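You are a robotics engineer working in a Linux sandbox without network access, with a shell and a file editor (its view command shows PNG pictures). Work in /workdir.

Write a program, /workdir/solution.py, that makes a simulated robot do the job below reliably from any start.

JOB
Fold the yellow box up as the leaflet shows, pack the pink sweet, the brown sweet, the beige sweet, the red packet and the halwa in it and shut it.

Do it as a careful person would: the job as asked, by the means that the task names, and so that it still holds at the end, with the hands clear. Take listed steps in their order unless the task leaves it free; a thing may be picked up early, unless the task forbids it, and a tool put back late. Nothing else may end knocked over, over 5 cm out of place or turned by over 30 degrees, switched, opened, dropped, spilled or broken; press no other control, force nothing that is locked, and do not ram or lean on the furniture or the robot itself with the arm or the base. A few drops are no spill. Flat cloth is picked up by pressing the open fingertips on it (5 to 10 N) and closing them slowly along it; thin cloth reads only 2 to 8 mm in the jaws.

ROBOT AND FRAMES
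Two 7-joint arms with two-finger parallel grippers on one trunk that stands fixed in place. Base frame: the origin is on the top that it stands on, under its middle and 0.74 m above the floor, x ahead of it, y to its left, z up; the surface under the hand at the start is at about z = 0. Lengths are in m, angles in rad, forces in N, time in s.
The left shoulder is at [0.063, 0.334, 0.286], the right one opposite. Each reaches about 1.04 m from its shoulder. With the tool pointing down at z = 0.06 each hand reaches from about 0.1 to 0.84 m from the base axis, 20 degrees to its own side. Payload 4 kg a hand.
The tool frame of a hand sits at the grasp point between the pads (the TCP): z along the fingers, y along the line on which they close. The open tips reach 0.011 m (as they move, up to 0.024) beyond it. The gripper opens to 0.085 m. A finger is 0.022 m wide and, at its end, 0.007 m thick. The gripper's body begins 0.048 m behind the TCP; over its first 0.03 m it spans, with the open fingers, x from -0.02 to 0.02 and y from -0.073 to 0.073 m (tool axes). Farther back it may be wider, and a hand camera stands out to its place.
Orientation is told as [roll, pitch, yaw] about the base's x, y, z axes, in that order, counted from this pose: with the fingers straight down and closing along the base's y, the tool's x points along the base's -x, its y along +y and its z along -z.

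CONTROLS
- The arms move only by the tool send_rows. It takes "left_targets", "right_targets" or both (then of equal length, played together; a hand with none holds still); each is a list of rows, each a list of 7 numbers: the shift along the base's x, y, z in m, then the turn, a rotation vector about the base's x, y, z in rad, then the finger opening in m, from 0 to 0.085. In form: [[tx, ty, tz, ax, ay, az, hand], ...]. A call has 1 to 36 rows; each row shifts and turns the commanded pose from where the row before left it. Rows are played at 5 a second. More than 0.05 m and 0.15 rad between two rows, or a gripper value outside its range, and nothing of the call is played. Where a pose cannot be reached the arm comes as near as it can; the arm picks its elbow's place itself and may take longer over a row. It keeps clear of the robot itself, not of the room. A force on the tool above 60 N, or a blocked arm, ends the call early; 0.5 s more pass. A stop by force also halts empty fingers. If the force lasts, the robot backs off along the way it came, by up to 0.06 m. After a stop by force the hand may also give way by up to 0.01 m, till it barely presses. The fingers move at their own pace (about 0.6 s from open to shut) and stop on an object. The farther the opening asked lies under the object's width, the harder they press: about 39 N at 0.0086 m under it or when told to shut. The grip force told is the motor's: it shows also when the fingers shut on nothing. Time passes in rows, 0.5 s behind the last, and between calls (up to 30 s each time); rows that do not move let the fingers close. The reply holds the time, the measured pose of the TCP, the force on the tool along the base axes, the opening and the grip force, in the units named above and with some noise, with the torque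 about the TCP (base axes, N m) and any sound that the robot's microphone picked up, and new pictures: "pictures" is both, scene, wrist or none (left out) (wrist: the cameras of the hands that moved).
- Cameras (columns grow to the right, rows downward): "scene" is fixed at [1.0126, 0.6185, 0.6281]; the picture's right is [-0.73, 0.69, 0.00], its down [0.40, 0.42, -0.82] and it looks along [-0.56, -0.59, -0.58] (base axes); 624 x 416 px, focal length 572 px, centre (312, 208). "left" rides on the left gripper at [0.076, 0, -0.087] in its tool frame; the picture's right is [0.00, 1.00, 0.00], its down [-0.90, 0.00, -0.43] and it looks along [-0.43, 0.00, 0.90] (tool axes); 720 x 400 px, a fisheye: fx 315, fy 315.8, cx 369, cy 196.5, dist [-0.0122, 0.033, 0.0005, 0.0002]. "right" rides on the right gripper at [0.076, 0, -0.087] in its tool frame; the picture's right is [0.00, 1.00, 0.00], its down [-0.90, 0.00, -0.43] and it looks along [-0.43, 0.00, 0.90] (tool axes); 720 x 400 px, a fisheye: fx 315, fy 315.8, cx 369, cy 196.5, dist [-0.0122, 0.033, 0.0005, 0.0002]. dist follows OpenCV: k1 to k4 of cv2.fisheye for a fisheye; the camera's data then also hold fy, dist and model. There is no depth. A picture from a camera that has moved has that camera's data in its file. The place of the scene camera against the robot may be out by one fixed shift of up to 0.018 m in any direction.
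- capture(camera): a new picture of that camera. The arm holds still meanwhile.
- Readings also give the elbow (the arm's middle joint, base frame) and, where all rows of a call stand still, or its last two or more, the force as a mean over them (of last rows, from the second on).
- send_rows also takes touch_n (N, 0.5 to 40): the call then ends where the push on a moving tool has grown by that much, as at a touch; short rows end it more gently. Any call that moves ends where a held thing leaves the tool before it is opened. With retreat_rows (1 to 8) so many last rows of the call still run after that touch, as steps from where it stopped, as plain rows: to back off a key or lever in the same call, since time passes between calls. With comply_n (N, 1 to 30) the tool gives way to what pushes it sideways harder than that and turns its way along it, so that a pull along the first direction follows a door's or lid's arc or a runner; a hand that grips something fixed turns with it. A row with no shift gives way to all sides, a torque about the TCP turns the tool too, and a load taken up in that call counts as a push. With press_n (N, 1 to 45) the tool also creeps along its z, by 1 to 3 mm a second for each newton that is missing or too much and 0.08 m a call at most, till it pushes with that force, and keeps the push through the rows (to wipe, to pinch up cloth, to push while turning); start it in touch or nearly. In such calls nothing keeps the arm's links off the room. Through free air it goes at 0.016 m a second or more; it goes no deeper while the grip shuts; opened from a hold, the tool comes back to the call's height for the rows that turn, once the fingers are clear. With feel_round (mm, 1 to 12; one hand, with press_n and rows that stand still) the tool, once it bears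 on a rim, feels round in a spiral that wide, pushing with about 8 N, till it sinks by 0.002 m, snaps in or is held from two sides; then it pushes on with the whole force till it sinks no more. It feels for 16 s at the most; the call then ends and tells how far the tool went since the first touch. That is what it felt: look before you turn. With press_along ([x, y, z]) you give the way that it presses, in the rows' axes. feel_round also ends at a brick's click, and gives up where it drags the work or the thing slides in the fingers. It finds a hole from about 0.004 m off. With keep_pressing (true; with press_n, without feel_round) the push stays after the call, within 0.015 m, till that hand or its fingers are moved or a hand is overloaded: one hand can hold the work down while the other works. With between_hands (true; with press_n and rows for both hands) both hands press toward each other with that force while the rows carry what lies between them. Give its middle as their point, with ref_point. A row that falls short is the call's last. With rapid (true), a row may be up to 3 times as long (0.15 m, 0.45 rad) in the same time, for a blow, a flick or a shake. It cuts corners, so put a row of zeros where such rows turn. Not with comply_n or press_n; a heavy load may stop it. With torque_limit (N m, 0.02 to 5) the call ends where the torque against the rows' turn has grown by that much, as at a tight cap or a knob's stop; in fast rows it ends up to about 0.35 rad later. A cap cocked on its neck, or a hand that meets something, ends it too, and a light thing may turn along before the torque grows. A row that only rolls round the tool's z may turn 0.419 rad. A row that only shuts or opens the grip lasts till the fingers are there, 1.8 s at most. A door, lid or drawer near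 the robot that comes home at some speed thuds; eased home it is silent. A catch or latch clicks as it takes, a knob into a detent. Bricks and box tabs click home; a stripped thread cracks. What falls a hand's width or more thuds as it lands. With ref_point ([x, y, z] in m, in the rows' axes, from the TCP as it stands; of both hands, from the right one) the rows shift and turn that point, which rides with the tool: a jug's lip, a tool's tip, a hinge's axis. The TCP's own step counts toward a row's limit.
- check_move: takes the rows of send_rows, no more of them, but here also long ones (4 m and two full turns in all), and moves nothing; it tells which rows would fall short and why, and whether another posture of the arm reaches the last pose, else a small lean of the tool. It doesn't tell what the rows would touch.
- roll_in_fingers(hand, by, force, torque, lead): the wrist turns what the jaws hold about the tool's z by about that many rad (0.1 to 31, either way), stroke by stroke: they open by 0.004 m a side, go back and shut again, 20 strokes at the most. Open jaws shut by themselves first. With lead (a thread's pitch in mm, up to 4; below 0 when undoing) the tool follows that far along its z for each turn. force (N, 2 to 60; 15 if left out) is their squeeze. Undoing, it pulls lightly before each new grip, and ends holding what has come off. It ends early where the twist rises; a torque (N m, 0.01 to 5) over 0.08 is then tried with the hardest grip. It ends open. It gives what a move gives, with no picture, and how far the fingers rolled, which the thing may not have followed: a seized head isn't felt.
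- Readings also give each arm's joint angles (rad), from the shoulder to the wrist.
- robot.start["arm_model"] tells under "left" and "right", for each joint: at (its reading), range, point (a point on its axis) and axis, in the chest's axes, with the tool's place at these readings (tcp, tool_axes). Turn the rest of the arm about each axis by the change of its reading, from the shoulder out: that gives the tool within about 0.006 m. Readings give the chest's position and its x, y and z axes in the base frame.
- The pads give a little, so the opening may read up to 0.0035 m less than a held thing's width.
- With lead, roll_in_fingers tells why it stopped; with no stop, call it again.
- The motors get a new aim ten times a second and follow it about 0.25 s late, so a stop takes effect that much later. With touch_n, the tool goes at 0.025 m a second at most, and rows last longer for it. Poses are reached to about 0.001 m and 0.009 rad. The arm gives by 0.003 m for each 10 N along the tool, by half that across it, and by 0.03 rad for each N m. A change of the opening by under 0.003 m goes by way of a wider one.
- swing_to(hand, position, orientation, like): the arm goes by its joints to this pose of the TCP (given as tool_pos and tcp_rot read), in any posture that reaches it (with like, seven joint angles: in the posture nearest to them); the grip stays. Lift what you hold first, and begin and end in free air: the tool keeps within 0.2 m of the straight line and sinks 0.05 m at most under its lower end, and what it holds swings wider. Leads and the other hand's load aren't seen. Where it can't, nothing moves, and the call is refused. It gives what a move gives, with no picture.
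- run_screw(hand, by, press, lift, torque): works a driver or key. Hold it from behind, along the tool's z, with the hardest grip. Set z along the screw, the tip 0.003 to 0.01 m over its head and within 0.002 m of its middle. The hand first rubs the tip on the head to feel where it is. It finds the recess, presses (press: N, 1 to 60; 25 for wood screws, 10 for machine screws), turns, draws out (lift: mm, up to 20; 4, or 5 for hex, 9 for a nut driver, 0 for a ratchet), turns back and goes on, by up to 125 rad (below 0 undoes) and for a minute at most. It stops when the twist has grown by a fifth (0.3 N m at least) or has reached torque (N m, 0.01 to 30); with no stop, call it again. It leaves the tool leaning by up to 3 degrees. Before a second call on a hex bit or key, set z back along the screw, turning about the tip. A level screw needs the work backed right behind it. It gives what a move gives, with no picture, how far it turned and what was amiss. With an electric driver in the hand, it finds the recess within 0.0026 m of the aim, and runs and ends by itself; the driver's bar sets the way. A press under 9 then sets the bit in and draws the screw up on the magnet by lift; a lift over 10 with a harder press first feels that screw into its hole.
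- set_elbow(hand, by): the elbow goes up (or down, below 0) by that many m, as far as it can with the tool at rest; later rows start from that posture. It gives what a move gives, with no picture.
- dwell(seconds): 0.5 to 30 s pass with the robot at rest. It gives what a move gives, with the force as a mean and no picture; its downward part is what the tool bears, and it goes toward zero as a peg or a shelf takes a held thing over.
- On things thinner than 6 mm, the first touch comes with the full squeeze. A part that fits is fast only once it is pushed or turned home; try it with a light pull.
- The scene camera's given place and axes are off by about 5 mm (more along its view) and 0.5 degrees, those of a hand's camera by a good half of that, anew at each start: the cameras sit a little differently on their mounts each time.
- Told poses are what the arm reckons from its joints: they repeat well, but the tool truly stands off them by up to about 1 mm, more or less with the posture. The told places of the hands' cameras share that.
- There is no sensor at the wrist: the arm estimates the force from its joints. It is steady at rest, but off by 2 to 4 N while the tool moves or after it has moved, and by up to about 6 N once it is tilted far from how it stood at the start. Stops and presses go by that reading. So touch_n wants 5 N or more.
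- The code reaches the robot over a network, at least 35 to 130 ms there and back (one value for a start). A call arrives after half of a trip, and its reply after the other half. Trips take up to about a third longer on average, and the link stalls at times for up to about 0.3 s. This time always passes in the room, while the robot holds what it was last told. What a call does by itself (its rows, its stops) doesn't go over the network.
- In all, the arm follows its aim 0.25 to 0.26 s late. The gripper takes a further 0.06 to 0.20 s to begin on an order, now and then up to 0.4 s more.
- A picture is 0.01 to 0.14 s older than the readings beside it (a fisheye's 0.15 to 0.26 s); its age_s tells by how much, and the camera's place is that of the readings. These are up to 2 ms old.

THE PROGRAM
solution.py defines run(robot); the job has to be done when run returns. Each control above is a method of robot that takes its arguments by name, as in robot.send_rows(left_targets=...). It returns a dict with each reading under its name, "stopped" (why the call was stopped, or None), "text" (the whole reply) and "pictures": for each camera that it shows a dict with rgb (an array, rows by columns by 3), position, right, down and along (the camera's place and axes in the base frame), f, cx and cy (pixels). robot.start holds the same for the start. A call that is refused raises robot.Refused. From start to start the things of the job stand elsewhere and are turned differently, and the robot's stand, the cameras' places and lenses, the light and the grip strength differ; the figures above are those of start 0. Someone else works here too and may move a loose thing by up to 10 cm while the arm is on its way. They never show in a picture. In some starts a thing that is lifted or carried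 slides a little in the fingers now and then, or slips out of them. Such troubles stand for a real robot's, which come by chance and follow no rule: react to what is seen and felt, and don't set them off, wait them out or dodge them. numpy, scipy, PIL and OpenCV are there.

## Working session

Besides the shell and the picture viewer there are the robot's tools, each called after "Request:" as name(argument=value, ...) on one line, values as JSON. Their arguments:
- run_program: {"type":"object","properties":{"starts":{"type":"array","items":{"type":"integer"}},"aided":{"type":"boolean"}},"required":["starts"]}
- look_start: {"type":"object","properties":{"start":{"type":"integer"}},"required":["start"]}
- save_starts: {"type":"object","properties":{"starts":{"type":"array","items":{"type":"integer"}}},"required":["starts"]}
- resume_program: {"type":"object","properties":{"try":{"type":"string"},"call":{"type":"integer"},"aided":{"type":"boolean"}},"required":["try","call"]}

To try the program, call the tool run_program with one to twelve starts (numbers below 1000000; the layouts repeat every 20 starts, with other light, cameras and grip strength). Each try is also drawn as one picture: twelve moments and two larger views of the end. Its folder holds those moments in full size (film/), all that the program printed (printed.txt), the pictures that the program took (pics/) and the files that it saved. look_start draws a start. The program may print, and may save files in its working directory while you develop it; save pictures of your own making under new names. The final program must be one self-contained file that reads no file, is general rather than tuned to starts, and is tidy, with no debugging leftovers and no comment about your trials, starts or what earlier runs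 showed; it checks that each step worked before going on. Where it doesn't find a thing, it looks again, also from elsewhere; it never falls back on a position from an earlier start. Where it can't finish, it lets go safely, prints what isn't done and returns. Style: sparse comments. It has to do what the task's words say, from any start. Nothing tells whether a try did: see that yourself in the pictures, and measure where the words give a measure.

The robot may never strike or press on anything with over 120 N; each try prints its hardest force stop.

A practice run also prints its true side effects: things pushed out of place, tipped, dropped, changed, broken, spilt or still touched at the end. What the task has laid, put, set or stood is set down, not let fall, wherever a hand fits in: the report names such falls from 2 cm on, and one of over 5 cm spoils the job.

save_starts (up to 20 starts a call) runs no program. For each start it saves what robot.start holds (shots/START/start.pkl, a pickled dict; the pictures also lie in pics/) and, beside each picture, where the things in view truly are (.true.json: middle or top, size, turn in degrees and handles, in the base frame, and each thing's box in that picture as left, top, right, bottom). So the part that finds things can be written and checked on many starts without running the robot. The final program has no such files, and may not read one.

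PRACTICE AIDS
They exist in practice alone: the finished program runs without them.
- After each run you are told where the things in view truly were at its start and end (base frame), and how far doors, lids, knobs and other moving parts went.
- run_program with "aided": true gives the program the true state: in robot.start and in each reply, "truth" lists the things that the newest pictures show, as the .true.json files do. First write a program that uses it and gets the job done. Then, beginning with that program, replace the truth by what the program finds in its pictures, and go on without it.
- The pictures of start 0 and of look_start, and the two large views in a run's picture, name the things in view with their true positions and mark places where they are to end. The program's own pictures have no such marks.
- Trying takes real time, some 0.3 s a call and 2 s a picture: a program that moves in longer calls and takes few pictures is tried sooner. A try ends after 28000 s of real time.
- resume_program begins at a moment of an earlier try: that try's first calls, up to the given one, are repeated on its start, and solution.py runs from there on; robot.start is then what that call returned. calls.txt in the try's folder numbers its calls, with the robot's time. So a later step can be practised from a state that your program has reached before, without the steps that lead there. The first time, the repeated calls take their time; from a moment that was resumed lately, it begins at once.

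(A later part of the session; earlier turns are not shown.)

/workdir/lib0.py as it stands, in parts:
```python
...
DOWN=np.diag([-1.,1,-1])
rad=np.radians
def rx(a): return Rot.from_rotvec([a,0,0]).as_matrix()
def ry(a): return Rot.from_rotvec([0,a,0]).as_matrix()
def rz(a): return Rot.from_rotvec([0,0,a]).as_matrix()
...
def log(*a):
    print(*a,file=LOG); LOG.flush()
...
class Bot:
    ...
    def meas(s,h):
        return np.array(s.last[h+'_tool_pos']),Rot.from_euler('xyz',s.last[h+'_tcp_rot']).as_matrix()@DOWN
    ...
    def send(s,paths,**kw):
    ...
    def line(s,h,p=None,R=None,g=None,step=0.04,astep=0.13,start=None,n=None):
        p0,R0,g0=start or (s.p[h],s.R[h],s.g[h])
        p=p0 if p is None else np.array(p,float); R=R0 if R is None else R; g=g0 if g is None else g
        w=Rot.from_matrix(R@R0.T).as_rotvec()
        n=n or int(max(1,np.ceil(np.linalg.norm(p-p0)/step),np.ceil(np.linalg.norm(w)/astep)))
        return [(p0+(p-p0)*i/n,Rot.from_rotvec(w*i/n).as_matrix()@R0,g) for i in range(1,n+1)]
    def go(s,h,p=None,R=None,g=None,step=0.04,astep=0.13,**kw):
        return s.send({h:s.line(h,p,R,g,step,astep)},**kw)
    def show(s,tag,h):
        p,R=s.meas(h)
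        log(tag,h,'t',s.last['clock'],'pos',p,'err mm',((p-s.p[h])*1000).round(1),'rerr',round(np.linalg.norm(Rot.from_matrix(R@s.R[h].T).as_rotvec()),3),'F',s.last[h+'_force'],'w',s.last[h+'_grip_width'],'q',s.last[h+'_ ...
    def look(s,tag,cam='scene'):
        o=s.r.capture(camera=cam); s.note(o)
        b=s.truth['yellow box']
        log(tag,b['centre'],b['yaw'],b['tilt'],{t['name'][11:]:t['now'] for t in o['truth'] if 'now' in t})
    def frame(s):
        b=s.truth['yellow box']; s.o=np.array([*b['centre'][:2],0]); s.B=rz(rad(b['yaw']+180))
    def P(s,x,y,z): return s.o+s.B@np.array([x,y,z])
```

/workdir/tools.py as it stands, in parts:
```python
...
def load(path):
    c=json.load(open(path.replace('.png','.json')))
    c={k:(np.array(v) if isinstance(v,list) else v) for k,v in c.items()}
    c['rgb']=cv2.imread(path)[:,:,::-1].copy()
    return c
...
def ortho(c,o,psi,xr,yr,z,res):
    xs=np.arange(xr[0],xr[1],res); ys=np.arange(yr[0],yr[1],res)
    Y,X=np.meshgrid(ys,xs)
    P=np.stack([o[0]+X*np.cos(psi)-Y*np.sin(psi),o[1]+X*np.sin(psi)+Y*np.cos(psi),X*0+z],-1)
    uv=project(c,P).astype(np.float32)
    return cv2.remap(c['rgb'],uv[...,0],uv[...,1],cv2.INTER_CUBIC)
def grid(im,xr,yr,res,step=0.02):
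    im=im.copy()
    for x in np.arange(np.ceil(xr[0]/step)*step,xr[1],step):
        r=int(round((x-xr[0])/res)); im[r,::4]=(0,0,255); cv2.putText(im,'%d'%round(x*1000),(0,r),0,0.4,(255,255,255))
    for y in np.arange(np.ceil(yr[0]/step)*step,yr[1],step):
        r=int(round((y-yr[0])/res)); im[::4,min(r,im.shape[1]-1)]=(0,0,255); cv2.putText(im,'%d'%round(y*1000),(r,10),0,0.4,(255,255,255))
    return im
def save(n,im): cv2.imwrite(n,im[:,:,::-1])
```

```bash
cd /workdir; cat > exp.py <<'EOF'
def run(robot):
    b=Bot(robot); b.frame(); t0=time.time()
    first=abs(b.o[0]-0.544)<0.002
    TIP=0.0238
    Rl=b.B@rx(rad(-20))@DOWN
    def tcp(x,y,z,lean):
        R=b.B@ry(rad(-lean))@DOWN
        return b.P(x,y,z)-R@np.array([-0.011,0,TIP]),R,0
    p,R,_=tcp(-0.152,-0.03,0.05,0)
    b.send({'right':b.line('right',p,R,0),'left':b.line('left',b.P(0.03,0.04,0.13),Rl,0)})
    p,R,_=tcp(-0.152,-0.03,0.0005,0)
    b.send({'right':b.line('right',p,R,0,n=5),'left':b.line('left',b.P(0.03,0.04,0.028),n=5)})
    o=b.send({'left':b.line('left',n=4)},press_n=25,keep_pressing=True,press_along=[0,0,-1]);b.show('press','left'); b.show('low','right')
    p,R,_=tcp(-0.140,-0.03,0.0005,0)
    b.go('right',p,step=0.002,touch_n=5); b.show('touch','right')
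    e=(b.B.T@(b.p['right']+R@np.array([-0.011,0,TIP])-b.o)); log('edge',e)
    piv=e[0]+0.048
    def arc(ths,d0,d1,lean):
        return [tcp(piv-(0.048-d0-d1*t)*np.cos(rad(t)),-0.03,0.0005+(0.048-d0-d1*t)*np.sin(rad(t)),lean*t) for t in ths]
    d0,d1,ln=(0.002,0.00004,0) if first else (0.0015,0.00004,0.3)
    b.send({'right':arc([0,3,7,12,18,24],d0,d1,ln)}); b.show('arc','right'); b.look('24')
    b.send({'right':arc([30,36,42,48,54],d0,d1,ln)}); b.show('arc','right'); b.look('54')
    for x in (-0.004,0.012,0.028):
        b.go('right',*tcp(piv+x,-0.03,0.036,10),step=0.008); b.show('in','right'); b.look('pushed %.3f'%x)
        b.go('right',*tcp(piv-0.04,-0.03,0.034,10),step=0.02); b.look('released')
    robot.dwell(seconds=4); b.look('later')
    log(time.time()-t0)
EOF
cat lib0.py exp.py > solution.py
```

```text
(no output)
```

Request:
run_program(starts=[0,4], aided=true)

```text
start 0: the program ran to its end; ended at 26 s after 22 calls; force stops 0; side effects: sweet box is still touched; picture: runs/004_start0/film.png
truly, at the start (base frame, m): yellow box middle [0.544, -0.019, 0.002], turned -167.0 degrees; sweet middle [0.582, 0.283, 0.014], turned -177.0 degrees; yellow box inside top [0.544, -0.021, 0.003], turned -167.0 degrees; sweet middle [0.487, 0.277, 0.014], turned -177.0 degrees; sweet middle [0.392, 0.272, 0.013], turned -177.0 degrees; red packet middle [0.436, 0.356, 0.014], turned -177.0 degrees; halwa middle [0.535, 0.362, 0.015], turned 93.0 degrees; sweet box leaflet middle [0.224, -0.055, 0.133], turned 93.0 degrees; yellow box right front ear middle [0.403, 0.059, 0.002], turned to -0.0 degrees (shut 90.0, open 0.0); yellow box right side middle [0.426, -0.046, 0.002], turned to 0.0 degrees (shut 90.0, open 0.0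); yellow box front wall middle [0.521, 0.084, 0.002], turned to -0.0 degrees (shut 90.0, open 0.0); yellow box wall top middle [0.515, 0.111, 0.002], turned to -0.0 degrees (shut 90.0, open 0.0); yellow box inner wall middle [0.509, 0.137, 0.002], turned to 0.0 degrees (shut 90.0, open 0.0); sweet tray middle [0.488, 0.319, 0.005], turned 93.0 degrees; yellow box right back ear middle [0.45, -0.148, 0.002], turned to 0.0 degrees (shut 90.0, open 0.0); yellow box back wall middle [0.567, -0.122, 0.002], turned to -0.0 degrees (shut 90.0, open 0.0)
truly, at the end (base frame, m): yellow box middle [0.546, -0.02, 0.002], turned -167.0 degrees; sweet middle [0.582, 0.283, 0.014], turned -177.0 degrees; yellow box inside top [0.546, -0.022, 0.003], turned -167.0 degrees; sweet middle [0.487, 0.277, 0.014], turned -177.0 degrees; sweet middle [0.392, 0.272, 0.013], turned -177.0 degrees; red packet middle [0.436, 0.356, 0.014], turned -177.0 degrees; halwa middle [0.535, 0.362, 0.015], turned 93.0 degrees; yellow box right side middle [0.428, -0.047, 0.002], turned to 0.6 degrees (shut 90.0, open 0.0); yellow box front wall middle [0.522, 0.083, 0.002], turned to 0.0 degrees (shut 90.0, open 0.0); yellow box right back ear middle [0.452, -0.149, 0.002], turned to 0.0 degrees (shut 90.0, open 0.0); yellow box wall top middle [0.516, 0.11, 0.002], turned to -0.0 degrees (shut 90.0, open 0.0); yellow box left side middle [0.663, 0.007, 0.002], turned to 0.0 degrees (shut 90.0, open 0.0); yellow box left front ear middle [0.64, 0.111, 0.002], turned to 0.0 degrees (shut 90.0, open 0.0); yellow box inner wall middle [0.51, 0.136, 0.002], turned to -0.0 degrees (shut 90.0, open 0.0); yellow box right front ear middle [0.404, 0.058, 0.002], turned to 0.0 degrees (shut 90.0, open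 0.0); yellow box back wall middle [0.569, -0.123, 0.002], turned to 0.0 degrees (shut 90.0, open 0.0)
truly, parts that move: yellow box right front ear turns from 90 (shut) to 0 (open) degrees: -0 at the start, -0 to -0 on the way, 0 at the end; yellow box right side turns from 90 (shut) to 0 (open) degrees: 0 at the start, 0 to 0.6 on the way, 0.6 at the end; yellow box front wall turns from 90 (shut) to 0 (open) degrees: -0 at the start, -0 to -0 on the way, 0 at the end; yellow box wall top turns from 90 (shut) to 0 (open) degrees: -0 at the start, -0 to -0 on the way, -0 at the end; yellow box inner wall turns from 90 (shut) to 0 (open) degrees: 0 at the start, 0 to 0 on the way, -0 at the end; yellow box right back ear turns from 90 (shut) to 0 (open) degrees: 0 at the start, 0 to 0 on the way, 0 at the end; yellow box back wall turns from 90 (shut) to 0 (open) degrees: -0 at the start, -0 to -0 on the way, 0 at the end; yellow box left side turns from 90 (shut) to 0 (open) degrees: 0 at the start, 0 to 0 on the way, 0 at the end

start 4: the program ran to its end; ended at 28 s after 22 calls; force stops 0; side effects: sweet box is still touched; picture: runs/004_start4/film.png
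truly, at the start (base frame, m): yellow box middle [0.536, -0.065, 0.002], turned -170.0 degrees; sweet middle [0.61, 0.363, 0.014], turned -126.0 degrees; yellow box inside top [0.536, -0.067, 0.003], turned -170.0 degrees; sweet middle [0.554, 0.286, 0.014], turned -126.0 degrees; sweet middle [0.499, 0.209, 0.013], turned -126.0 degrees; red packet middle [0.46, 0.296, 0.014], turned -126.0 degrees; halwa middle [0.519, 0.377, 0.015], turned 144.0 degrees; sweet box leaflet middle [0.217, -0.054, 0.133], turned 86.0 degrees; sweet tray middle [0.522, 0.313, 0.005], turned 144.0 degrees; yellow box right front ear middle [0.398, 0.019, 0.002], turned to -0.0 degrees (shut 90.0, open 0.0); yellow box right side middle [0.417, -0.087, 0.002], turned to 0.0 degrees (shut 90.0, open 0.0); yellow box front wall middle [0.517, 0.039, 0.002], turned to -0.0 degrees (shut 90.0, open 0.0); yellow box right back ear middle [0.437, -0.19, 0.002], turned to 0.0 degrees (shut 90.0, open 0.0); yellow box wall top middle [0.512, 0.066, 0.002], turned to -0.0 degrees (shut 90.0, open 0.0); yellow box inner wall middle [0.507, 0.092, 0.002], turned to 0.0 degrees (shut 90.0, open 0.0); yellow box back wall middle [0.555, -0.169, 0.002], turned to -0.0 degrees (shut 90.0, open 0.0)
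truly, at the end (base frame, m): yellow box middle [0.538, -0.066, 0.002], turned -170.0 degrees; sweet middle [0.61, 0.363, 0.014], turned -126.0 degrees; yellow box inside top [0.538, -0.068, 0.003], turned -170.0 degrees; sweet middle [0.554, 0.286, 0.014], turned -126.0 degrees; sweet middle [0.499, 0.209, 0.013], turned -126.0 degrees; red packet middle [0.46, 0.296, 0.014], turned -126.0 degrees; halwa middle [0.519, 0.377, 0.015], turned 144.0 degrees; yellow box right side middle [0.42, -0.088, 0.002], turned to 1.4 degrees (shut 90.0, open 0.0); yellow box front wall middle [0.519, 0.038, 0.002], turned to 0.0 degrees (shut 90.0, open 0.0); yellow box right back ear middle [0.439, -0.191, 0.002], turned to 0.1 degrees (shut 90.0, open 0.0); yellow box wall top middle [0.514, 0.065, 0.002], turned to -0.0 degrees (shut 90.0, open 0.0); yellow box left side middle [0.657, -0.044, 0.002], turned to 0.0 degrees (shut 90.0, open 0.0); yellow box left front ear middle [0.637, 0.062, 0.002], turned to 0.0 degrees (shut 90.0, open 0.0); yellow box inner wall middle [0.509, 0.091, 0.002], turned to -0.0 degrees (shut 90.0, open 0.0); yellow box right front ear middle [0.4, 0.018, 0.002], turned to 0.0 degrees (shut 90.0, open 0.0); yellow box back wall middle [0.557, -0.17, 0.002], turned to 0.0 degrees (shut 90.0, open 0.0)
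truly, parts that move: yellow box right front ear turns from 90 (shut) to 0 (open) degrees: -0 at the start, -0 to -0 on the way, 0 at the end; yellow box right side turns from 90 (shut) to 0 (open) degrees: 0 at the start, 0 to 1.4 on the way, 1.4 at the end; yellow box front wall turns from 90 (shut) to 0 (open) degrees: -0 at the start, -0 to -0 on the way, 0 at the end; yellow box right back ear turns from 90 (shut) to 0 (open) degrees: 0 at the start, 0 to 0.1 on the way, 0.1 at the end; yellow box wall top turns from 90 (shut) to 0 (open) degrees: -0 at the start, -0 to -0 on the way, -0 at the end; yellow box inner wall turns from 90 (shut) to 0 (open) degrees: 0 at the start, 0 to 0 on the way, -0 at the end; yellow box back wall turns from 90 (shut) to 0 (open) degrees: -0 at the start, -0 to -0 on the way, 0 at the end; yellow box left side turns from 90 (shut) to 0 (open) degrees: 0 at the start, 0 to 0 on the way, 0 at the end
```

```bash
cd /workdir; for d in $(ls -d runs/* | tail -2); do echo $d; cat $d/log.txt | sed "s/, 'front wall.*//; s/ q \[.*//" | cut -c1-260; done
```

```text
runs/004_start0
stopped None
press left t 6.0 pos [0.5645 0.0268 0.0248] err mm [0. 0. 0.] rerr 0.0 F [-9.6, 4.5, 23.8] w 0.0
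low right t 6.0 pos [ 0.3912 -0.0848  0.0246] err mm [-0.7  0.1  0.3] rerr 0.003 F [-0.1, 1.1, 0.2] w 0.0
stopped stopped in row 6 (right hand): the force on the tool changed by as much as was asked; the commanded pose now lies on the row's line, as far along as the tool got
touch right t 7.9 pos [ 0.3999 -0.0834  0.0242] err mm [0. 0. 0.] rerr 0.0 F [-1.5, -0.1, -0.2] w 0.0
edge [-0.1439 -0.0303  0.0004]
arc right t 9.7 pos [ 0.4067 -0.0811  0.0427] err mm [0.2 0.4 0.1] rerr 0.008 F [-2.3, 0.2, 0.7] w 0.0
24 [0.545, -0.02, 0.002] -167.0 0 {'right side': 0.6
arc right t 11.4 pos [ 0.4211 -0.0781  0.0598] err mm [-0.4 -0.   0. ] rerr 0.008 F [-1.8, 0.6, -1.3] w 0.0
54 [0.545, -0.02, 0.002] -167.0 0 {'right side': 0.6
in right t 12.8 pos [ 0.439  -0.0744  0.0582] err mm [ 0.2 -0.3  0.7] rerr 0.006 F [-1.7, 0.4, -1.7] w 0.0
pushed -0.004 [0.545, -0.02, 0.002] -167.0 0 {'right side': 0.6
released [0.545, -0.02, 0.002] -167.0 0 {'right side': 0.6
in right t 16.0 pos [ 0.4538 -0.0703  0.0578] err mm [-0.6  0.2  0.3] rerr 0.007 F [-1.8, 0.2, -2.2] w 0.0
pushed 0.012 [0.545, -0.02, 0.002] -167.0 0 {'right side': 0.6
released [0.546, -0.02, 0.002] -167.0 0 {'right side': 0.6
in right t 19.9 pos [ 0.4704 -0.0669  0.0581] err mm [ 0.4 -0.   0.6] rerr 0.006 F [-1.9, -1.6, -0.4] w 0.0
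pushed 0.028 [0.546, -0.02, 0.002] -167.0 0 {'right side': 0.6
released [0.546, -0.02, 0.002] -167.0 0 {'right side': 0.6
later [0.546, -0.02, 0.002] -167.0 0 {'right side': 0.6
98.84705305099487
runs/004_start4
stopped None
press left t 6.3 pos [ 0.5587 -0.02    0.0252] err mm [0. 0. 0.] rerr 0.0 F [-7.4, 4.4, 22.6] w 0.0
low right t 6.3 pos [ 0.3807 -0.1228  0.0241] err mm [ 0.   0.  -0.2] rerr 0.005 F [-0.8, 0.4, 0.6] w 0.0
stopped stopped in row 6 (right hand): the force on the tool changed by as much as was asked; the commanded pose now lies on the row's line, as far along as the tool got
touch right t 8.3 pos [ 0.3892 -0.1217  0.0241] err mm [0. 0. 0.] rerr 0.0 F [-2.4, -1.1, -0.3] w 0.0
edge [-0.1434 -0.0303  0.0003]
arc right t 10.1 pos [ 0.3918 -0.1209  0.042 ] err mm [-0.8 -0.1  0.7] rerr 0.008 F [-3.1, -0.6, -1.1] w 0.0
24 [0.538, -0.066, 0.002] -169.0 0 {'right side': 1.4
arc right t 11.9 pos [ 0.4047 -0.1184  0.0569] err mm [0.1 0.2 0.7] rerr 0.006 F [-3.6, -0.5, -0.9] w 0.0
54 [0.538, -0.066, 0.002] -169.0 0 {'right side': 1.4
in right t 13.5 pos [ 0.4279 -0.1137  0.0583] err mm [-0.7  0.7  0.8] rerr 0.007 F [-3.0, 0.3, -0.2] w 0.0
pushed -0.004 [0.538, -0.066, 0.002] -170.0 0 {'right side': 1.4
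released [0.538, -0.066, 0.002] -170.0 0 {'right side': 1.4
in right t 17.0 pos [ 0.4435 -0.1115  0.0574] err mm [-0.8  0.1 -0.1] rerr 0.007 F [-2.7, 0.6, 1.4] w 0.0
pushed 0.012 [0.538, -0.066, 0.002] -170.0 0 {'right side': 1.4
released [0.538, -0.066, 0.002] -170.0 0 {'right side': 1.4
in right t 21.0 pos [ 0.4594 -0.1083  0.0575] err mm [-0.7  0.5 -0. ] rerr 0.007 F [-4.9, -0.3, 0.7] w 0.0
pushed 0.028 [0.538, -0.066, 0.002] -170.0 0 {'right side': 1.4
released [0.538, -0.066, 0.002] -170.0 0 {'right side': 1.4
later [0.538, -0.066, 0.002] -170.0 0 {'right side': 1.4
102.00870943069458
```

```bash
cd /workdir; python3 - <<'EOF'
import json
L=[]
for i in range(20):
    for t in json.load(open(f'shots/{i}/pics/000_scene.true.json'))['things']:
        if t['name']=='yellow box': L.append(t['centre'][:2])
open('lib0.py','a').write(f'''
def layout(b):
    return int(np.argmin(np.linalg.norm(np.array({L})-b.truth['yellow box']['centre'][:2],axis=1)))
''')
EOF
cat > exp.py <<'EOF'
def run(robot):
    b=Bot(robot); b.frame(); t0=time.time()
    V={0:0,4:1,6:2,10:3}[layout(b)]
    Rl=b.B@rx(rad(-20))@DOWN
    def tcp(x,y,z,lean=0):
        if V<2: R=b.B@ry(rad(-lean))@DOWN; off=[-0.011,0,0.0238]; g=0
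        elif V==2: R=b.B@ry(rad(-lean))@rz(rad(90))@DOWN; off=[0,-0.007,0.0238]; g=0
        else: R=b.B@ry(rad(-lean-5))@rz(rad(90))@DOWN; off=[0,0.0425,0.011]; g=0.085
        return b.P(x,y,z)-R@np.array(off),R,g
    p,R,g=tcp(-0.152,-0.03,0.05)
    b.send({'right':b.line('right',p,R,g),'left':b.line('left',b.P(0.05,0.04,0.13),Rl,0)})
    p,R,g=tcp(-0.152,-0.03,0.005)
    b.send({'right':b.line('right',p,R,g,n=5),'left':b.line('left',b.P(0.05,0.04,0.028),n=5)})
    b.go('right',p-[0,0,0.01],step=0.002,touch_n=5); b.show('table','right'); log(b.p['right'][2]-p[2]+0.005)
    b.go('right',b.p['right']+[0,0,0.0003])
    o=b.send({'left':b.line('left',n=4)},press_n=35,keep_pressing=True,press_along=[0,0,-1]);b.show('press','left')
    X=b.B[:,0]; Z=b.B[:,2]
    def rep(tag):
        o=robot.dwell(seconds=0.5); b.last=o
        log(tag,'pos',(b.B.T@(b.meas('right')[0]-p)*1000).round(1),'F',(b.B.T@o['right_force']).round(1),'Fl',(b.B.T@o['left_force']).round(1),'posl',(b.B.T@(b.meas('left')[0]-b.o)*1000).round(1)); b.look(tag)
    rep('free')
    b.go('right',b.p['right']+X*0.012,step=0.002,touch_n=5)
    if V==1: b.go('right',b.p['right']+X*0.005,step=0.002)
    else: b.send({'right':b.line('right',n=3)},press_n=10,press_along=list(X))
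    rep('pressed')
    ths=[0,4,8,14,22,32,45]
    for a,c in zip(ths,ths[1:]):
        d=0.048*(X*(np.cos(rad(a))-np.cos(rad(c)))+Z*(np.sin(rad(c))-np.sin(rad(a))))
        n=X*np.cos(rad((a+c)/2))-Z*np.sin(rad((a+c)/2))
        if V==1: b.send({'right':b.line('right',b.p['right']+d+n*0.0001*(c-a),n=3)})
        else: b.send({'right':b.line('right',b.p['right']+d,n=3)},press_n=10,press_along=list(n))
        rep(str(c))
        if b.truth['yellow box right side']['now']<c/3: break
    b.go('right',b.p['right']-X*0.02); rep('released')
    log(time.time()-t0)
EOF
cat lib0.py exp.py > solution.py
```

```text
(no output)
```

Request:
run_program(starts=[0,4,6,10], aided=true)

```text
start 0: the program ran to its end; ended at 31 s after 32 calls; force stops 0; side effects: sweet box is still touched; picture: runs/005_start0/film.png
truly, at the start (base frame, m): yellow box middle [0.544, -0.019, 0.002], turned -167.0 degrees; sweet middle [0.582, 0.283, 0.014], turned -177.0 degrees; yellow box inside top [0.544, -0.021, 0.003], turned -167.0 degrees; sweet middle [0.487, 0.277, 0.014], turned -177.0 degrees; sweet middle [0.392, 0.272, 0.013], turned -177.0 degrees; red packet middle [0.436, 0.356, 0.014], turned -177.0 degrees; halwa middle [0.535, 0.362, 0.015], turned 93.0 degrees; sweet box leaflet middle [0.224, -0.055, 0.133], turned 93.0 degrees; yellow box right front ear middle [0.403, 0.059, 0.002], turned to -0.0 degrees (shut 90.0, open 0.0); yellow box right side middle [0.426, -0.046, 0.002], turned to 0.0 degrees (shut 90.0, open 0.0); yellow box front wall middle [0.521, 0.084, 0.002], turned to -0.0 degrees (shut 90.0, open 0.0); yellow box wall top middle [0.515, 0.111, 0.002], turned to -0.0 degrees (shut 90.0, open 0.0); yellow box inner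 wall middle [0.509, 0.137, 0.002], turned to 0.0 degrees (shut 90.0, open 0.0); sweet tray middle [0.488, 0.319, 0.005], turned 93.0 degrees; yellow box right back ear middle [0.45, -0.148, 0.002], turned to 0.0 degrees (shut 90.0, open 0.0); yellow box back wall middle [0.567, -0.122, 0.002], turned to -0.0 degrees (shut 90.0, open 0.0)
truly, at the end (base frame, m): yellow box middle [0.551, -0.02, 0.002], turned -167.0 degrees; sweet middle [0.582, 0.283, 0.014], turned -177.0 degrees; yellow box inside top [0.552, -0.022, 0.003], turned -167.0 degrees; sweet middle [0.487, 0.277, 0.014], turned -177.0 degrees; sweet middle [0.392, 0.272, 0.013], turned -177.0 degrees; red packet middle [0.436, 0.356, 0.014], turned -177.0 degrees; halwa middle [0.535, 0.362, 0.015], turned 93.0 degrees; yellow box right side middle [0.435, -0.048, 0.008], turned to 16.3 degrees (shut 90.0, open 0.0); yellow box left side middle [0.669, 0.007, 0.002], turned to 0.1 degrees (shut 90.0, open 0.0); yellow box front wall middle [0.527, 0.082, 0.002], turned to 0.0 degrees (shut 90.0, open 0.0); yellow box right back ear middle [0.459, -0.15, 0.008], turned to 0.0 degrees (shut 90.0, open 0.0); yellow box left front ear middle [0.644, 0.112, 0.002], turned to 0.0 degrees (shut 90.0, open 0.0); yellow box wall top middle [0.521, 0.109, 0.002], turned to -0.0 degrees (shut 90.0, open 0.0); yellow box inner wall middle [0.515, 0.135, 0.002], turned to -0.0 degrees (shut 90.0, open 0.0); yellow box right front ear middle [0.41, 0.057, 0.008], turned to 0.0 degrees (shut 90.0, open 0.0); yellow box back wall middle [0.576, -0.123, 0.002], turned to 0.1 degrees (shut 90.0, open 0.0)
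truly, parts that move: yellow box right front ear turns from 90 (shut) to 0 (open) degrees: -0 at the start, -0 to -0 on the way, 0 at the end; yellow box right side turns from 90 (shut) to 0 (open) degrees: 0 at the start, 0 to 40.3 on the way, 16.3 at the end; yellow box front wall turns from 90 (shut) to 0 (open) degrees: -0 at the start, -0 to -0 on the way, 0 at the end; yellow box wall top turns from 90 (shut) to 0 (open) degrees: -0 at the start, -0 to -0 on the way, -0 at the end; yellow box inner wall turns from 90 (shut) to 0 (open) degrees: 0 at the start, 0 to 0 on the way, -0 at the end; yellow box right back ear turns from 90 (shut) to 0 (open) degrees: 0 at the start, 0 to 0 on the way, 0 at the end; yellow box back wall turns from 90 (shut) to 0 (open) degrees: -0 at the start, -0 to 0.1 on the way, 0.1 at the end; yellow box left side turns from 90 (shut) to 0 (open) degrees: 0 at the start, 0 to 0.1 on the way, 0.1 at the end

start 4: the program ran to its end; ended at 29 s after 26 calls; force stops 0; side effects: sweet box is still touched; picture: runs/005_start4/film.png
truly, at the start (base frame, m): yellow box middle [0.536, -0.065, 0.002], turned -170.0 degrees; sweet middle [0.61, 0.363, 0.014], turned -126.0 degrees; yellow box inside top [0.536, -0.067, 0.003], turned -170.0 degrees; sweet middle [0.554, 0.286, 0.014], turned -126.0 degrees; sweet middle [0.499, 0.209, 0.013], turned -126.0 degrees; red packet middle [0.46, 0.296, 0.014], turned -126.0 degrees; halwa middle [0.519, 0.377, 0.015], turned 144.0 degrees; sweet box leaflet middle [0.217, -0.054, 0.133], turned 86.0 degrees; sweet tray middle [0.522, 0.313, 0.005], turned 144.0 degrees; yellow box right front ear middle [0.398, 0.019, 0.002], turned to -0.0 degrees (shut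 90.0, open 0.0); yellow box right side middle [0.417, -0.087, 0.002], turned to 0.0 degrees (shut 90.0, open 0.0); yellow box front wall middle [0.517, 0.039, 0.002], turned to -0.0 degrees (shut 90.0, open 0.0); yellow box right back ear middle [0.437, -0.19, 0.002], turned to 0.0 degrees (shut 90.0, open 0.0); yellow box wall top middle [0.512, 0.066, 0.002], turned to -0.0 degrees (shut 90.0, open 0.0); yellow box inner wall middle [0.507, 0.092, 0.002], turned to 0.0 degrees (shut 90.0, open 0.0); yellow box back wall middle [0.555, -0.169, 0.002], turned to -0.0 degrees (shut 90.0, open 0.0)
truly, at the end (base frame, m): yellow box middle [0.541, -0.067, 0.002], turned -169.0 degrees; sweet middle [0.61, 0.363, 0.014], turned -126.0 degrees; yellow box inside top [0.541, -0.069, 0.003], turned -169.0 degrees; sweet middle [0.554, 0.286, 0.014], turned -126.0 degrees; sweet middle [0.499, 0.209, 0.013], turned -126.0 degrees; red packet middle [0.46, 0.296, 0.014], turned -126.0 degrees; halwa middle [0.519, 0.377, 0.015], turned 144.0 degrees; yellow box right side middle [0.422, -0.089, 0.002], turned to 0.0 degrees (shut 90.0, open 0.0); yellow box left side middle [0.659, -0.044, 0.002], turned to 0.1 degrees (shut 90.0, open 0.0); yellow box front wall middle [0.521, 0.037, 0.002], turned to 0.0 degrees (shut 90.0, open 0.0); yellow box left front ear middle [0.639, 0.061, 0.002], turned to 0.0 degrees (shut 90.0, open 0.0); yellow box right back ear middle [0.442, -0.193, 0.002], turned to 0.0 degrees (shut 90.0, open 0.0); yellow box wall top middle [0.516, 0.064, 0.002], turned to -0.0 degrees (shut 90.0, open 0.0); yellow box inner wall middle [0.511, 0.09, 0.002], turned to -0.0 degrees (shut 90.0, open 0.0); yellow box right front ear middle [0.402,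 0.016, 0.002], turned to 0.0 degrees (shut 90.0, open 0.0); yellow box back wall middle [0.56, -0.171, 0.002], turned to 0.0 degrees (shut 90.0, open 0.0)
truly, parts that move: yellow box right front ear turns from 90 (shut) to 0 (open) degrees: -0 at the start, -0 to -0 on the way, 0 at the end; yellow box right side turns from 90 (shut) to 0 (open) degrees: 0 at the start, 0 to 9.8 on the way, 0 at the end; yellow box front wall turns from 90 (shut) to 0 (open) degrees: -0 at the start, -0 to -0 on the way, 0 at the end; yellow box right back ear turns from 90 (shut) to 0 (open) degrees: 0 at the start, 0 to 0 on the way, 0 at the end; yellow box wall top turns from 90 (shut) to 0 (open) degrees: -0 at the start, -0 to -0 on the way, -0 at the end; yellow box inner wall turns from 90 (shut) to 0 (open) degrees: 0 at the start, 0 to 0 on the way, -0 at the end; yellow box back wall turns from 90 (shut) to 0 (open) degrees: -0 at the start, -0 to 0.1 on the way, 0 at the end; yellow box left side turns from 90 (shut) to 0 (open) degrees: 0 at the start, 0 to 0.1 on the way, 0.1 at the end

start 6: the program ran to its end; ended at 21 s after 17 calls; force stops 0; side effects: sweet box leaflet is still touched; picture: runs/005_start6/film.png
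truly, at the start (base frame, m): yellow box middle [0.54, -0.089, 0.002], turned -170.0 degrees; sweet middle [0.55, 0.163, 0.014], turned 104.0 degrees; yellow box inside top [0.54, -0.091, 0.003], turned -170.0 degrees; sweet middle [0.527, 0.255, 0.014], turned 104.0 degrees; sweet middle [0.503, 0.347, 0.013], turned 104.0 degrees; red packet middle [0.594, 0.321, 0.014], turned 104.0 degrees; halwa middle [0.619, 0.225, 0.015], turned 14.0 degrees; sweet box leaflet middle [0.235, -0.19, 0.133], turned 92.0 degrees; sweet tray middle [0.568, 0.263, 0.005], turned 14.0 degrees; yellow box right front ear middle [0.403, -0.004, 0.002], turned to -0.0 degrees (shut 90.0, open 0.0); yellow box right side middle [0.421, -0.11, 0.002], turned to 0.0 degrees (shut 90.0, open 0.0); yellow box front wall middle [0.522, 0.015, 0.002], turned to -0.0 degrees (shut 90.0, open 0.0); yellow box wall top middle [0.518, 0.042, 0.002], turned to -0.0 degrees (shut 90.0, open 0.0); yellow box inner wall middle [0.513, 0.068, 0.002], turned to -0.0 degrees (shut 90.0, open 0.0); yellow box right back ear middle [0.439, -0.213, 0.002], turned to 0.0 degrees (shut 90.0, open 0.0); yellow box back wall middle [0.558, -0.194, 0.002], turned to -0.0 degrees (shut 90.0, open 0.0)
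truly, at the end (base frame, m): yellow box middle [0.54, -0.089, 0.002], turned -170.0 degrees; sweet middle [0.55, 0.163, 0.014], turned 104.0 degrees; yellow box inside top [0.54, -0.091, 0.003], turned -170.0 degrees; sweet middle [0.527, 0.255, 0.014], turned 104.0 degrees; sweet middle [0.503, 0.347, 0.013], turned 104.0 degrees; red packet middle [0.594, 0.321, 0.014], turned 104.0 degrees; halwa middle [0.619, 0.225, 0.015], turned 14.0 degrees; yellow box left side middle [0.659, -0.069, 0.002], turned to 0.0 degrees (shut 90.0, open 0.0); yellow box front wall middle [0.522, 0.015, 0.002], turned to -0.0 degrees (shut 90.0, open 0.0); yellow box left front ear middle [0.641, 0.037, 0.002], turned to -0.0 degrees (shut 90.0, open 0.0); yellow box right side middle [0.421, -0.11, 0.002], turned to 0.0 degrees (shut 90.0, open 0.0); yellow box wall top middle [0.518, 0.042, 0.002], turned to -0.0 degrees (shut 90.0, open 0.0); yellow box right back ear middle [0.439, -0.213, 0.002], turned to 0.0 degrees (shut 90.0, open 0.0); yellow box inner wall middle [0.513, 0.068, 0.002], turned to -0.0 degrees (shut 90.0, open 0.0); sweet box leaflet middle [0.236, -0.188, 0.134], turned 93.0 degrees; yellow box back wall middle [0.558, -0.194, 0.002], turned to -0.0 degrees (shut 90.0, open 0.0)
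truly, parts that move: yellow box right front ear turns from 90 (shut) to 0 (open) degrees: -0 at the start, -0 to -0 on the way, -0 at the end; yellow box right side turns from 90 (shut) to 0 (open) degrees: 0 at the start, 0 to 0 on the way, 0 at the end; yellow box front wall turns from 90 (shut) to 0 (open) degrees: -0 at the start, -0 to -0 on the way, -0 at the end; yellow box wall top turns from 90 (shut) to 0 (open) degrees: -0 at the start, -0 to -0 on the way, -0 at the end; yellow box inner wall turns from 90 (shut) to 0 (open) degrees: -0 at the start, -0 to -0 on the way, -0 at the end; yellow box right back ear turns from 90 (shut) to 0 (open) degrees: 0 at the start, 0 to 0 on the way, 0 at the end; yellow box back wall turns from 90 (shut) to 0 (open) degrees: -0 at the start, -0 to -0 on the way, -0 at the end; yellow box left side turns from 90 (shut) to 0 (open) degrees: 0 at the start, 0 to 0 on the way, 0 at the end

start 10: the program ran to its end; ended at 19 s after 17 calls; force stops 0; side effects: sweet box front is still touched; picture: runs/005_start10/film.png
truly, at the start (base frame, m): yellow box middle [0.576, -0.124, 0.002], turned -167.0 degrees; sweet middle [0.374, 0.31, 0.014], turned -25.0 degrees; yellow box inside top [0.577, -0.125, 0.003], turned -167.0 degrees; sweet middle [0.459, 0.269, 0.014], turned -25.0 degrees; sweet middle [0.545, 0.229, 0.013], turned -25.0 degrees; red packet middle [0.467, 0.175, 0.014], turned -25.0 degrees; halwa middle [0.377, 0.218, 0.015], turned -115.0 degrees; sweet box leaflet middle [0.276, -0.16, 0.133], turned 94.0 degrees; yellow box right front ear middle [0.435, -0.046, 0.002], turned to -0.0 degrees (shut 90.0, open 0.0); sweet tray middle [0.439, 0.232, 0.005], turned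 -115.0 degrees; yellow box right side middle [0.459, -0.151, 0.002], turned to 0.0 degrees (shut 90.0, open 0.0); yellow box inner wall middle [0.541, 0.032, 0.002], turned to 0.0 degrees (shut 90.0, open 0.0); yellow box wall top middle [0.547, 0.006, 0.002], turned to -0.0 degrees (shut 90.0, open 0.0); yellow box front wall middle [0.553, -0.021, 0.002], turned to -0.0 degrees (shut 90.0, open 0.0); yellow box right back ear middle [0.482, -0.253, 0.002], turned to 0.0 degrees (shut 90.0, open 0.0); yellow box left front ear middle [0.67, 0.008, 0.002], turned to -0.0 degrees (shut 90.0, open 0.0)
truly, at the end (base frame, m): yellow box middle [0.576, -0.124, 0.002], turned -167.0 degrees; sweet middle [0.374, 0.31, 0.014], turned -25.0 degrees; yellow box inside top [0.577, -0.125, 0.003], turned -167.0 degrees; sweet middle [0.459, 0.269, 0.014], turned -25.0 degrees; sweet middle [0.545, 0.229, 0.013], turned -25.0 degrees; red packet middle [0.467, 0.175, 0.014], turned -25.0 degrees; halwa middle [0.377, 0.218, 0.015], turned -115.0 degrees; yellow box front wall middle [0.553, -0.021, 0.002], turned to -0.0 degrees (shut 90.0, open 0.0); yellow box wall top middle [0.547, 0.006, 0.002], turned to 0.0 degrees (shut 90.0, open 0.0); yellow box right side middle [0.459, -0.151, 0.002], turned to -0.0 degrees (shut 90.0, open 0.0); yellow box inner wall middle [0.541, 0.032, 0.002], turned to 0.0 degrees (shut 90.0, open 0.0); yellow box left front ear middle [0.67, 0.008, 0.002], turned to 0.0 degrees (shut 90.0, open 0.0); yellow box right front ear middle [0.435, -0.046, 0.002], turned to -0.0 degrees (shut 90.0, open 0.0); yellow box right back ear middle [0.483, -0.253, 0.002], turned to -0.0 degrees (shut 90.0, open 0.0); yellow box left side middle [0.694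, -0.097, 0.002], turned to 0.0 degrees (shut 90.0, open 0.0); yellow box back wall middle [0.6, -0.227, 0.002], turned to -0.0 degrees (shut 90.0, open 0.0)
truly, parts that move: yellow box right front ear turns from 90 (shut) to 0 (open) degrees: -0 at the start, -0 to -0 on the way, -0 at the end; yellow box right side turns from 90 (shut) to 0 (open) degrees: 0 at the start, 0 to 0 on the way, -0 at the end; yellow box inner wall turns from 90 (shut) to 0 (open) degrees: 0 at the start, 0 to 0 on the way, 0 at the end; yellow box wall top turns from 90 (shut) to 0 (open) degrees: -0 at the start, -0 to -0 on the way, 0 at the end; yellow box front wall turns from 90 (shut) to 0 (open) degrees: -0 at the start, -0 to -0 on the way, -0 at the end; yellow box right back ear turns from 90 (shut) to 0 (open) degrees: 0 at the start, 0 to 0 on the way, -0 at the end; yellow box left front ear turns from 90 (shut) to 0 (open) degrees: -0 at the start, -0 to -0 on the way, 0 at the end; yellow box back wall turns from 90 (shut) to 0 (open) degrees: -0 at the start, -0 to -0 on the way, -0 at the end
```

```bash
cd /workdir; for d in $(ls -d runs/* | tail -4); do echo $d; cat $d/log.txt | grep -v "^stopped" | sed -E "s/\{.*('right side': [-0-9.]*).*/\1/; s/ q \[.*//" | cut -c1-260; done
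```

```text
runs/005_start0
table right t 6.1 pos [ 0.3913 -0.0848  0.024 ] err mm [0. 0. 0.] rerr 0.0 F [-1.1, 0.6, 1.4] w 0.0
0.00019999999999999792
press left t 8.3 pos [0.5849 0.0308 0.0248] err mm [0. 0. 0.] rerr 0.0 F [-12.7, 5.5, 30.1] w 0.0
free pos [-0.4  0.3 -4.6] F [-0.6  1.4  1. ] Fl [-10.7   8.   32.7] posl [51.1 39.4 24.8]
free [0.545, -0.02, 0.002] -167.0 0 'right side': 0.0
pressed pos [10.2 -0.6 -4.8] F [-8.2  0.5 -0.1] Fl [-9.3  7.2 34.4] posl [52.7 38.4 24.7]
pressed [0.547, -0.02, 0.002] -167.0 0 'right side': 0.0
4 pos [11.6 -1.  -2.8] F [-8.8 -0.4 -1.4] Fl [-6.9  6.9 33.4] posl [53.7 38.3 24.9]
4 [0.548, -0.02, 0.002] -167.0 0 'right side': 2.5
8 pos [12.1 -1.5 -0.4] F [-9.  -2.7 -4.2] Fl [-6.6  6.2 33.4] posl [54.  37.9 24.6]
8 [0.549, -0.02, 0.002] -167.0 0 'right side': 5.0
14 pos [13.8 -2.   4.1] F [-8.7 -2.4 -2.9] Fl [-6.6  4.9 33.9] posl [54.9 37.9 24.7]
14 [0.549, -0.02, 0.002] -167.0 0 'right side': 10.3
22 pos [16.  -2.1  9. ] F [-11.5  -2.3  -2.7] Fl [-4.4  4.2 33.5] posl [56.  37.7 24.6]
22 [0.551, -0.021, 0.002] -167.0 0 'right side': 14.8
32 pos [20.2 -1.9 17.4] F [-13.6  -2.7  -0.5] Fl [-3.3  3.9 33.5] posl [56.5 37.7 24.7]
32 [0.551, -0.02, 0.002] -167.0 0 'right side': 24.9
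45 pos [27.4 -1.7 28. ] F [-11.7  -4.9   4.2] Fl [-2.8  3.8 33.4] posl [56.6 37.7 24.7]
45 [0.551, -0.02, 0.002] -167.0 0 'right side': 40.3
released pos [13.8 -0.  28.3] F [-2.6  2.  -1.4] Fl [-3.   3.8 33.2] posl [56.7 37.7 24.7]
released [0.551, -0.02, 0.002] -167.0 0 'right side': 16.3
130.05156707763672
runs/005_start10
table right t 6.9 pos [ 0.4532 -0.1425  0.0657] err mm [-21.8  35.6  56. ] rerr 0.382 F [-0.9, 0.0, -0.7] w 0.0851
-0.005
press left t 9.1 pos [0.5991 0.0041 0.0384] err mm [0. 0. 0.] rerr 0.0 F [-0.2, 0.1, 1.6] w 0.0
free pos [-13.1  39.4  46.2] F [-1.3  0.6 -1.1] Fl [-1.   0.7  6.2] posl [ 51.2 119.4  26.6]
free [0.576, -0.124, 0.002] -167.0 0 'right side': -0.0
pressed pos [ 5.4 38.8 46.4] F [-0.5  1.4 -0.3] Fl [-0.8  1.2  6.5] posl [ 51.3 119.3  26.6]
pressed [0.576, -0.124, 0.002] -167.0 0 'right side': -0.0
4 pos [16.  38.8 49.1] F [-0.8 -0.  -0.8] Fl [-1.   1.4  5.8] posl [ 51.3 119.3  26.6]
4 [0.576, -0.124, 0.002] -167.0 0 'right side': -0.0
released pos [-4.4 39.2 48.9] F [-0.2 -1.  -0.1] Fl [-0.7  1.5  5.5] posl [ 51.3 119.3  26.6]
released [0.576, -0.124, 0.002] -167.0 0 'right side': -0.0
57.22318935394287
runs/005_start4
table right t 7.9 pos [ 0.3807 -0.123   0.0239] err mm [0. 0. 0.] rerr 0.0 F [-0.6, 0.6, 1.1] w 0.0
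9.999999999999853e-05
press left t 10.2 pos [ 0.5789 -0.0169  0.0253] err mm [0. 0. 0.] rerr 0.0 F [-12.0, 7.0, 27.7] w 0.0
free pos [ 0.1 -0.2 -4.6] F [-2.7 -0.7  0.4] Fl [-12.1   9.7  33.2] posl [50.9 39.8 25.2]
free [0.537, -0.066, 0.002] -170.0 0 'right side': 0.0
pressed pos [10.1 -0.9 -5. ] F [-7.7 -2.4  3.3] Fl [-10.6   8.8  34.4] posl [52.4 38.8 25.2]
pressed [0.539, -0.066, 0.002] -169.0 0 'right side': -0.0
4 pos [10.9 -1.2 -2.9] F [-6.5 -1.2  0. ] Fl [-9.1  8.1 34.3] posl [52.7 38.7 25.3]
4 [0.539, -0.067, 0.002] -169.0 0 'right side': 2.4
8 pos [11.4 -1.2  0.2] F [-7.2 -1.3 -3.9] Fl [-8.6  8.5 34.1] posl [52.9 38.7 25.3]
8 [0.54, -0.067, 0.002] -169.0 0 'right side': 5.8
14 pos [12.9 -1.5  5. ] F [-9.1 -1.1 -3.7] Fl [-7.7  7.  33.2] posl [53.5 38.4 25.4]
14 [0.54, -0.067, 0.002] -169.0 0 'right side': 9.8
22 pos [19.4 -0.  12.7] F [-1.8 -1.5 -1.2] Fl [-8.2  7.  33.1] posl [53.6 38.4 25.4]
22 [0.54, -0.067, 0.002] -169.0 0 'right side': 0.0
released pos [-0.1 -0.6 12.9] F [-0.6  0.8 -0.4] Fl [-8.   6.7 32.8] posl [53.7 38.3 25.4]
released [0.541, -0.067, 0.002] -169.0 0 'right side': 0.0
103.8185555934906
runs/005_start6
table right t 7.7 pos [ 0.3979 -0.1496  0.0932] err mm [0. 0. 0.] rerr 0.0 F [0.4, 0.7, -0.4] w 0.0
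0.0694
press left t 10.0 pos [ 0.5833 -0.0416  0.0946] err mm [0. 0. 0.] rerr 0.0 F [0.6, 0.2, -1.1] w 0.0
free pos [ 9.7 -5.8 66.3] F [ 1.6  0.1 -0.6] Fl [ 0.5 -0.6 -0.3] posl [50.4 39.5 79. ]
free [0.54, -0.089, 0.002] -170.0 0 'right side': 0.0
pressed pos [ 34.2 -13.5  93.1] F [ 0.8  0.5 -0.4] Fl [-0.4  0.9 -1.9] posl [50.5 39.4 79.9]
pressed [0.54, -0.089, 0.002] -170.0 0 'right side': 0.0
4 pos [ 34.1 -13.3  93.2] F [ 1.1  0.6 -0.6] Fl [ 0.1  1.4 -1.7] posl [50.5 39.4 79.9]
4 [0.54, -0.089, 0.002] -170.0 0 'right side': 0.0
released pos [ 13.6 -13.1  91.4] F [ 2.5  0.8 -0.3] Fl [-0.6  1.2 -1.6] posl [50.5 39.3 79.8]
released [0.54, -0.089, 0.002] -170.0 0 'right side': 0.0
56.57181715965271
```

```bash
cd /workdir; python3 -c "
from tools import *
xr=(0.15,0.85);yr=(-0.55,0.7);res=0.0028
ims=[]
for i in range(20):
    c=load(f'shots/{i}/pics/000_scene.png')
    a=grid(ortho(c,(0,0),0,xr,yr,0.0,res),xr,yr,res,0.1); cv2.putText(a,str(i),(400,240),0,0.8,(255,0,0),2); ims.append(a)
save('v/a.png',np.vstack([np.hstack(ims[r*4:r*4+4]) for r in range(5)]))
"
```

```text
(no output)
```

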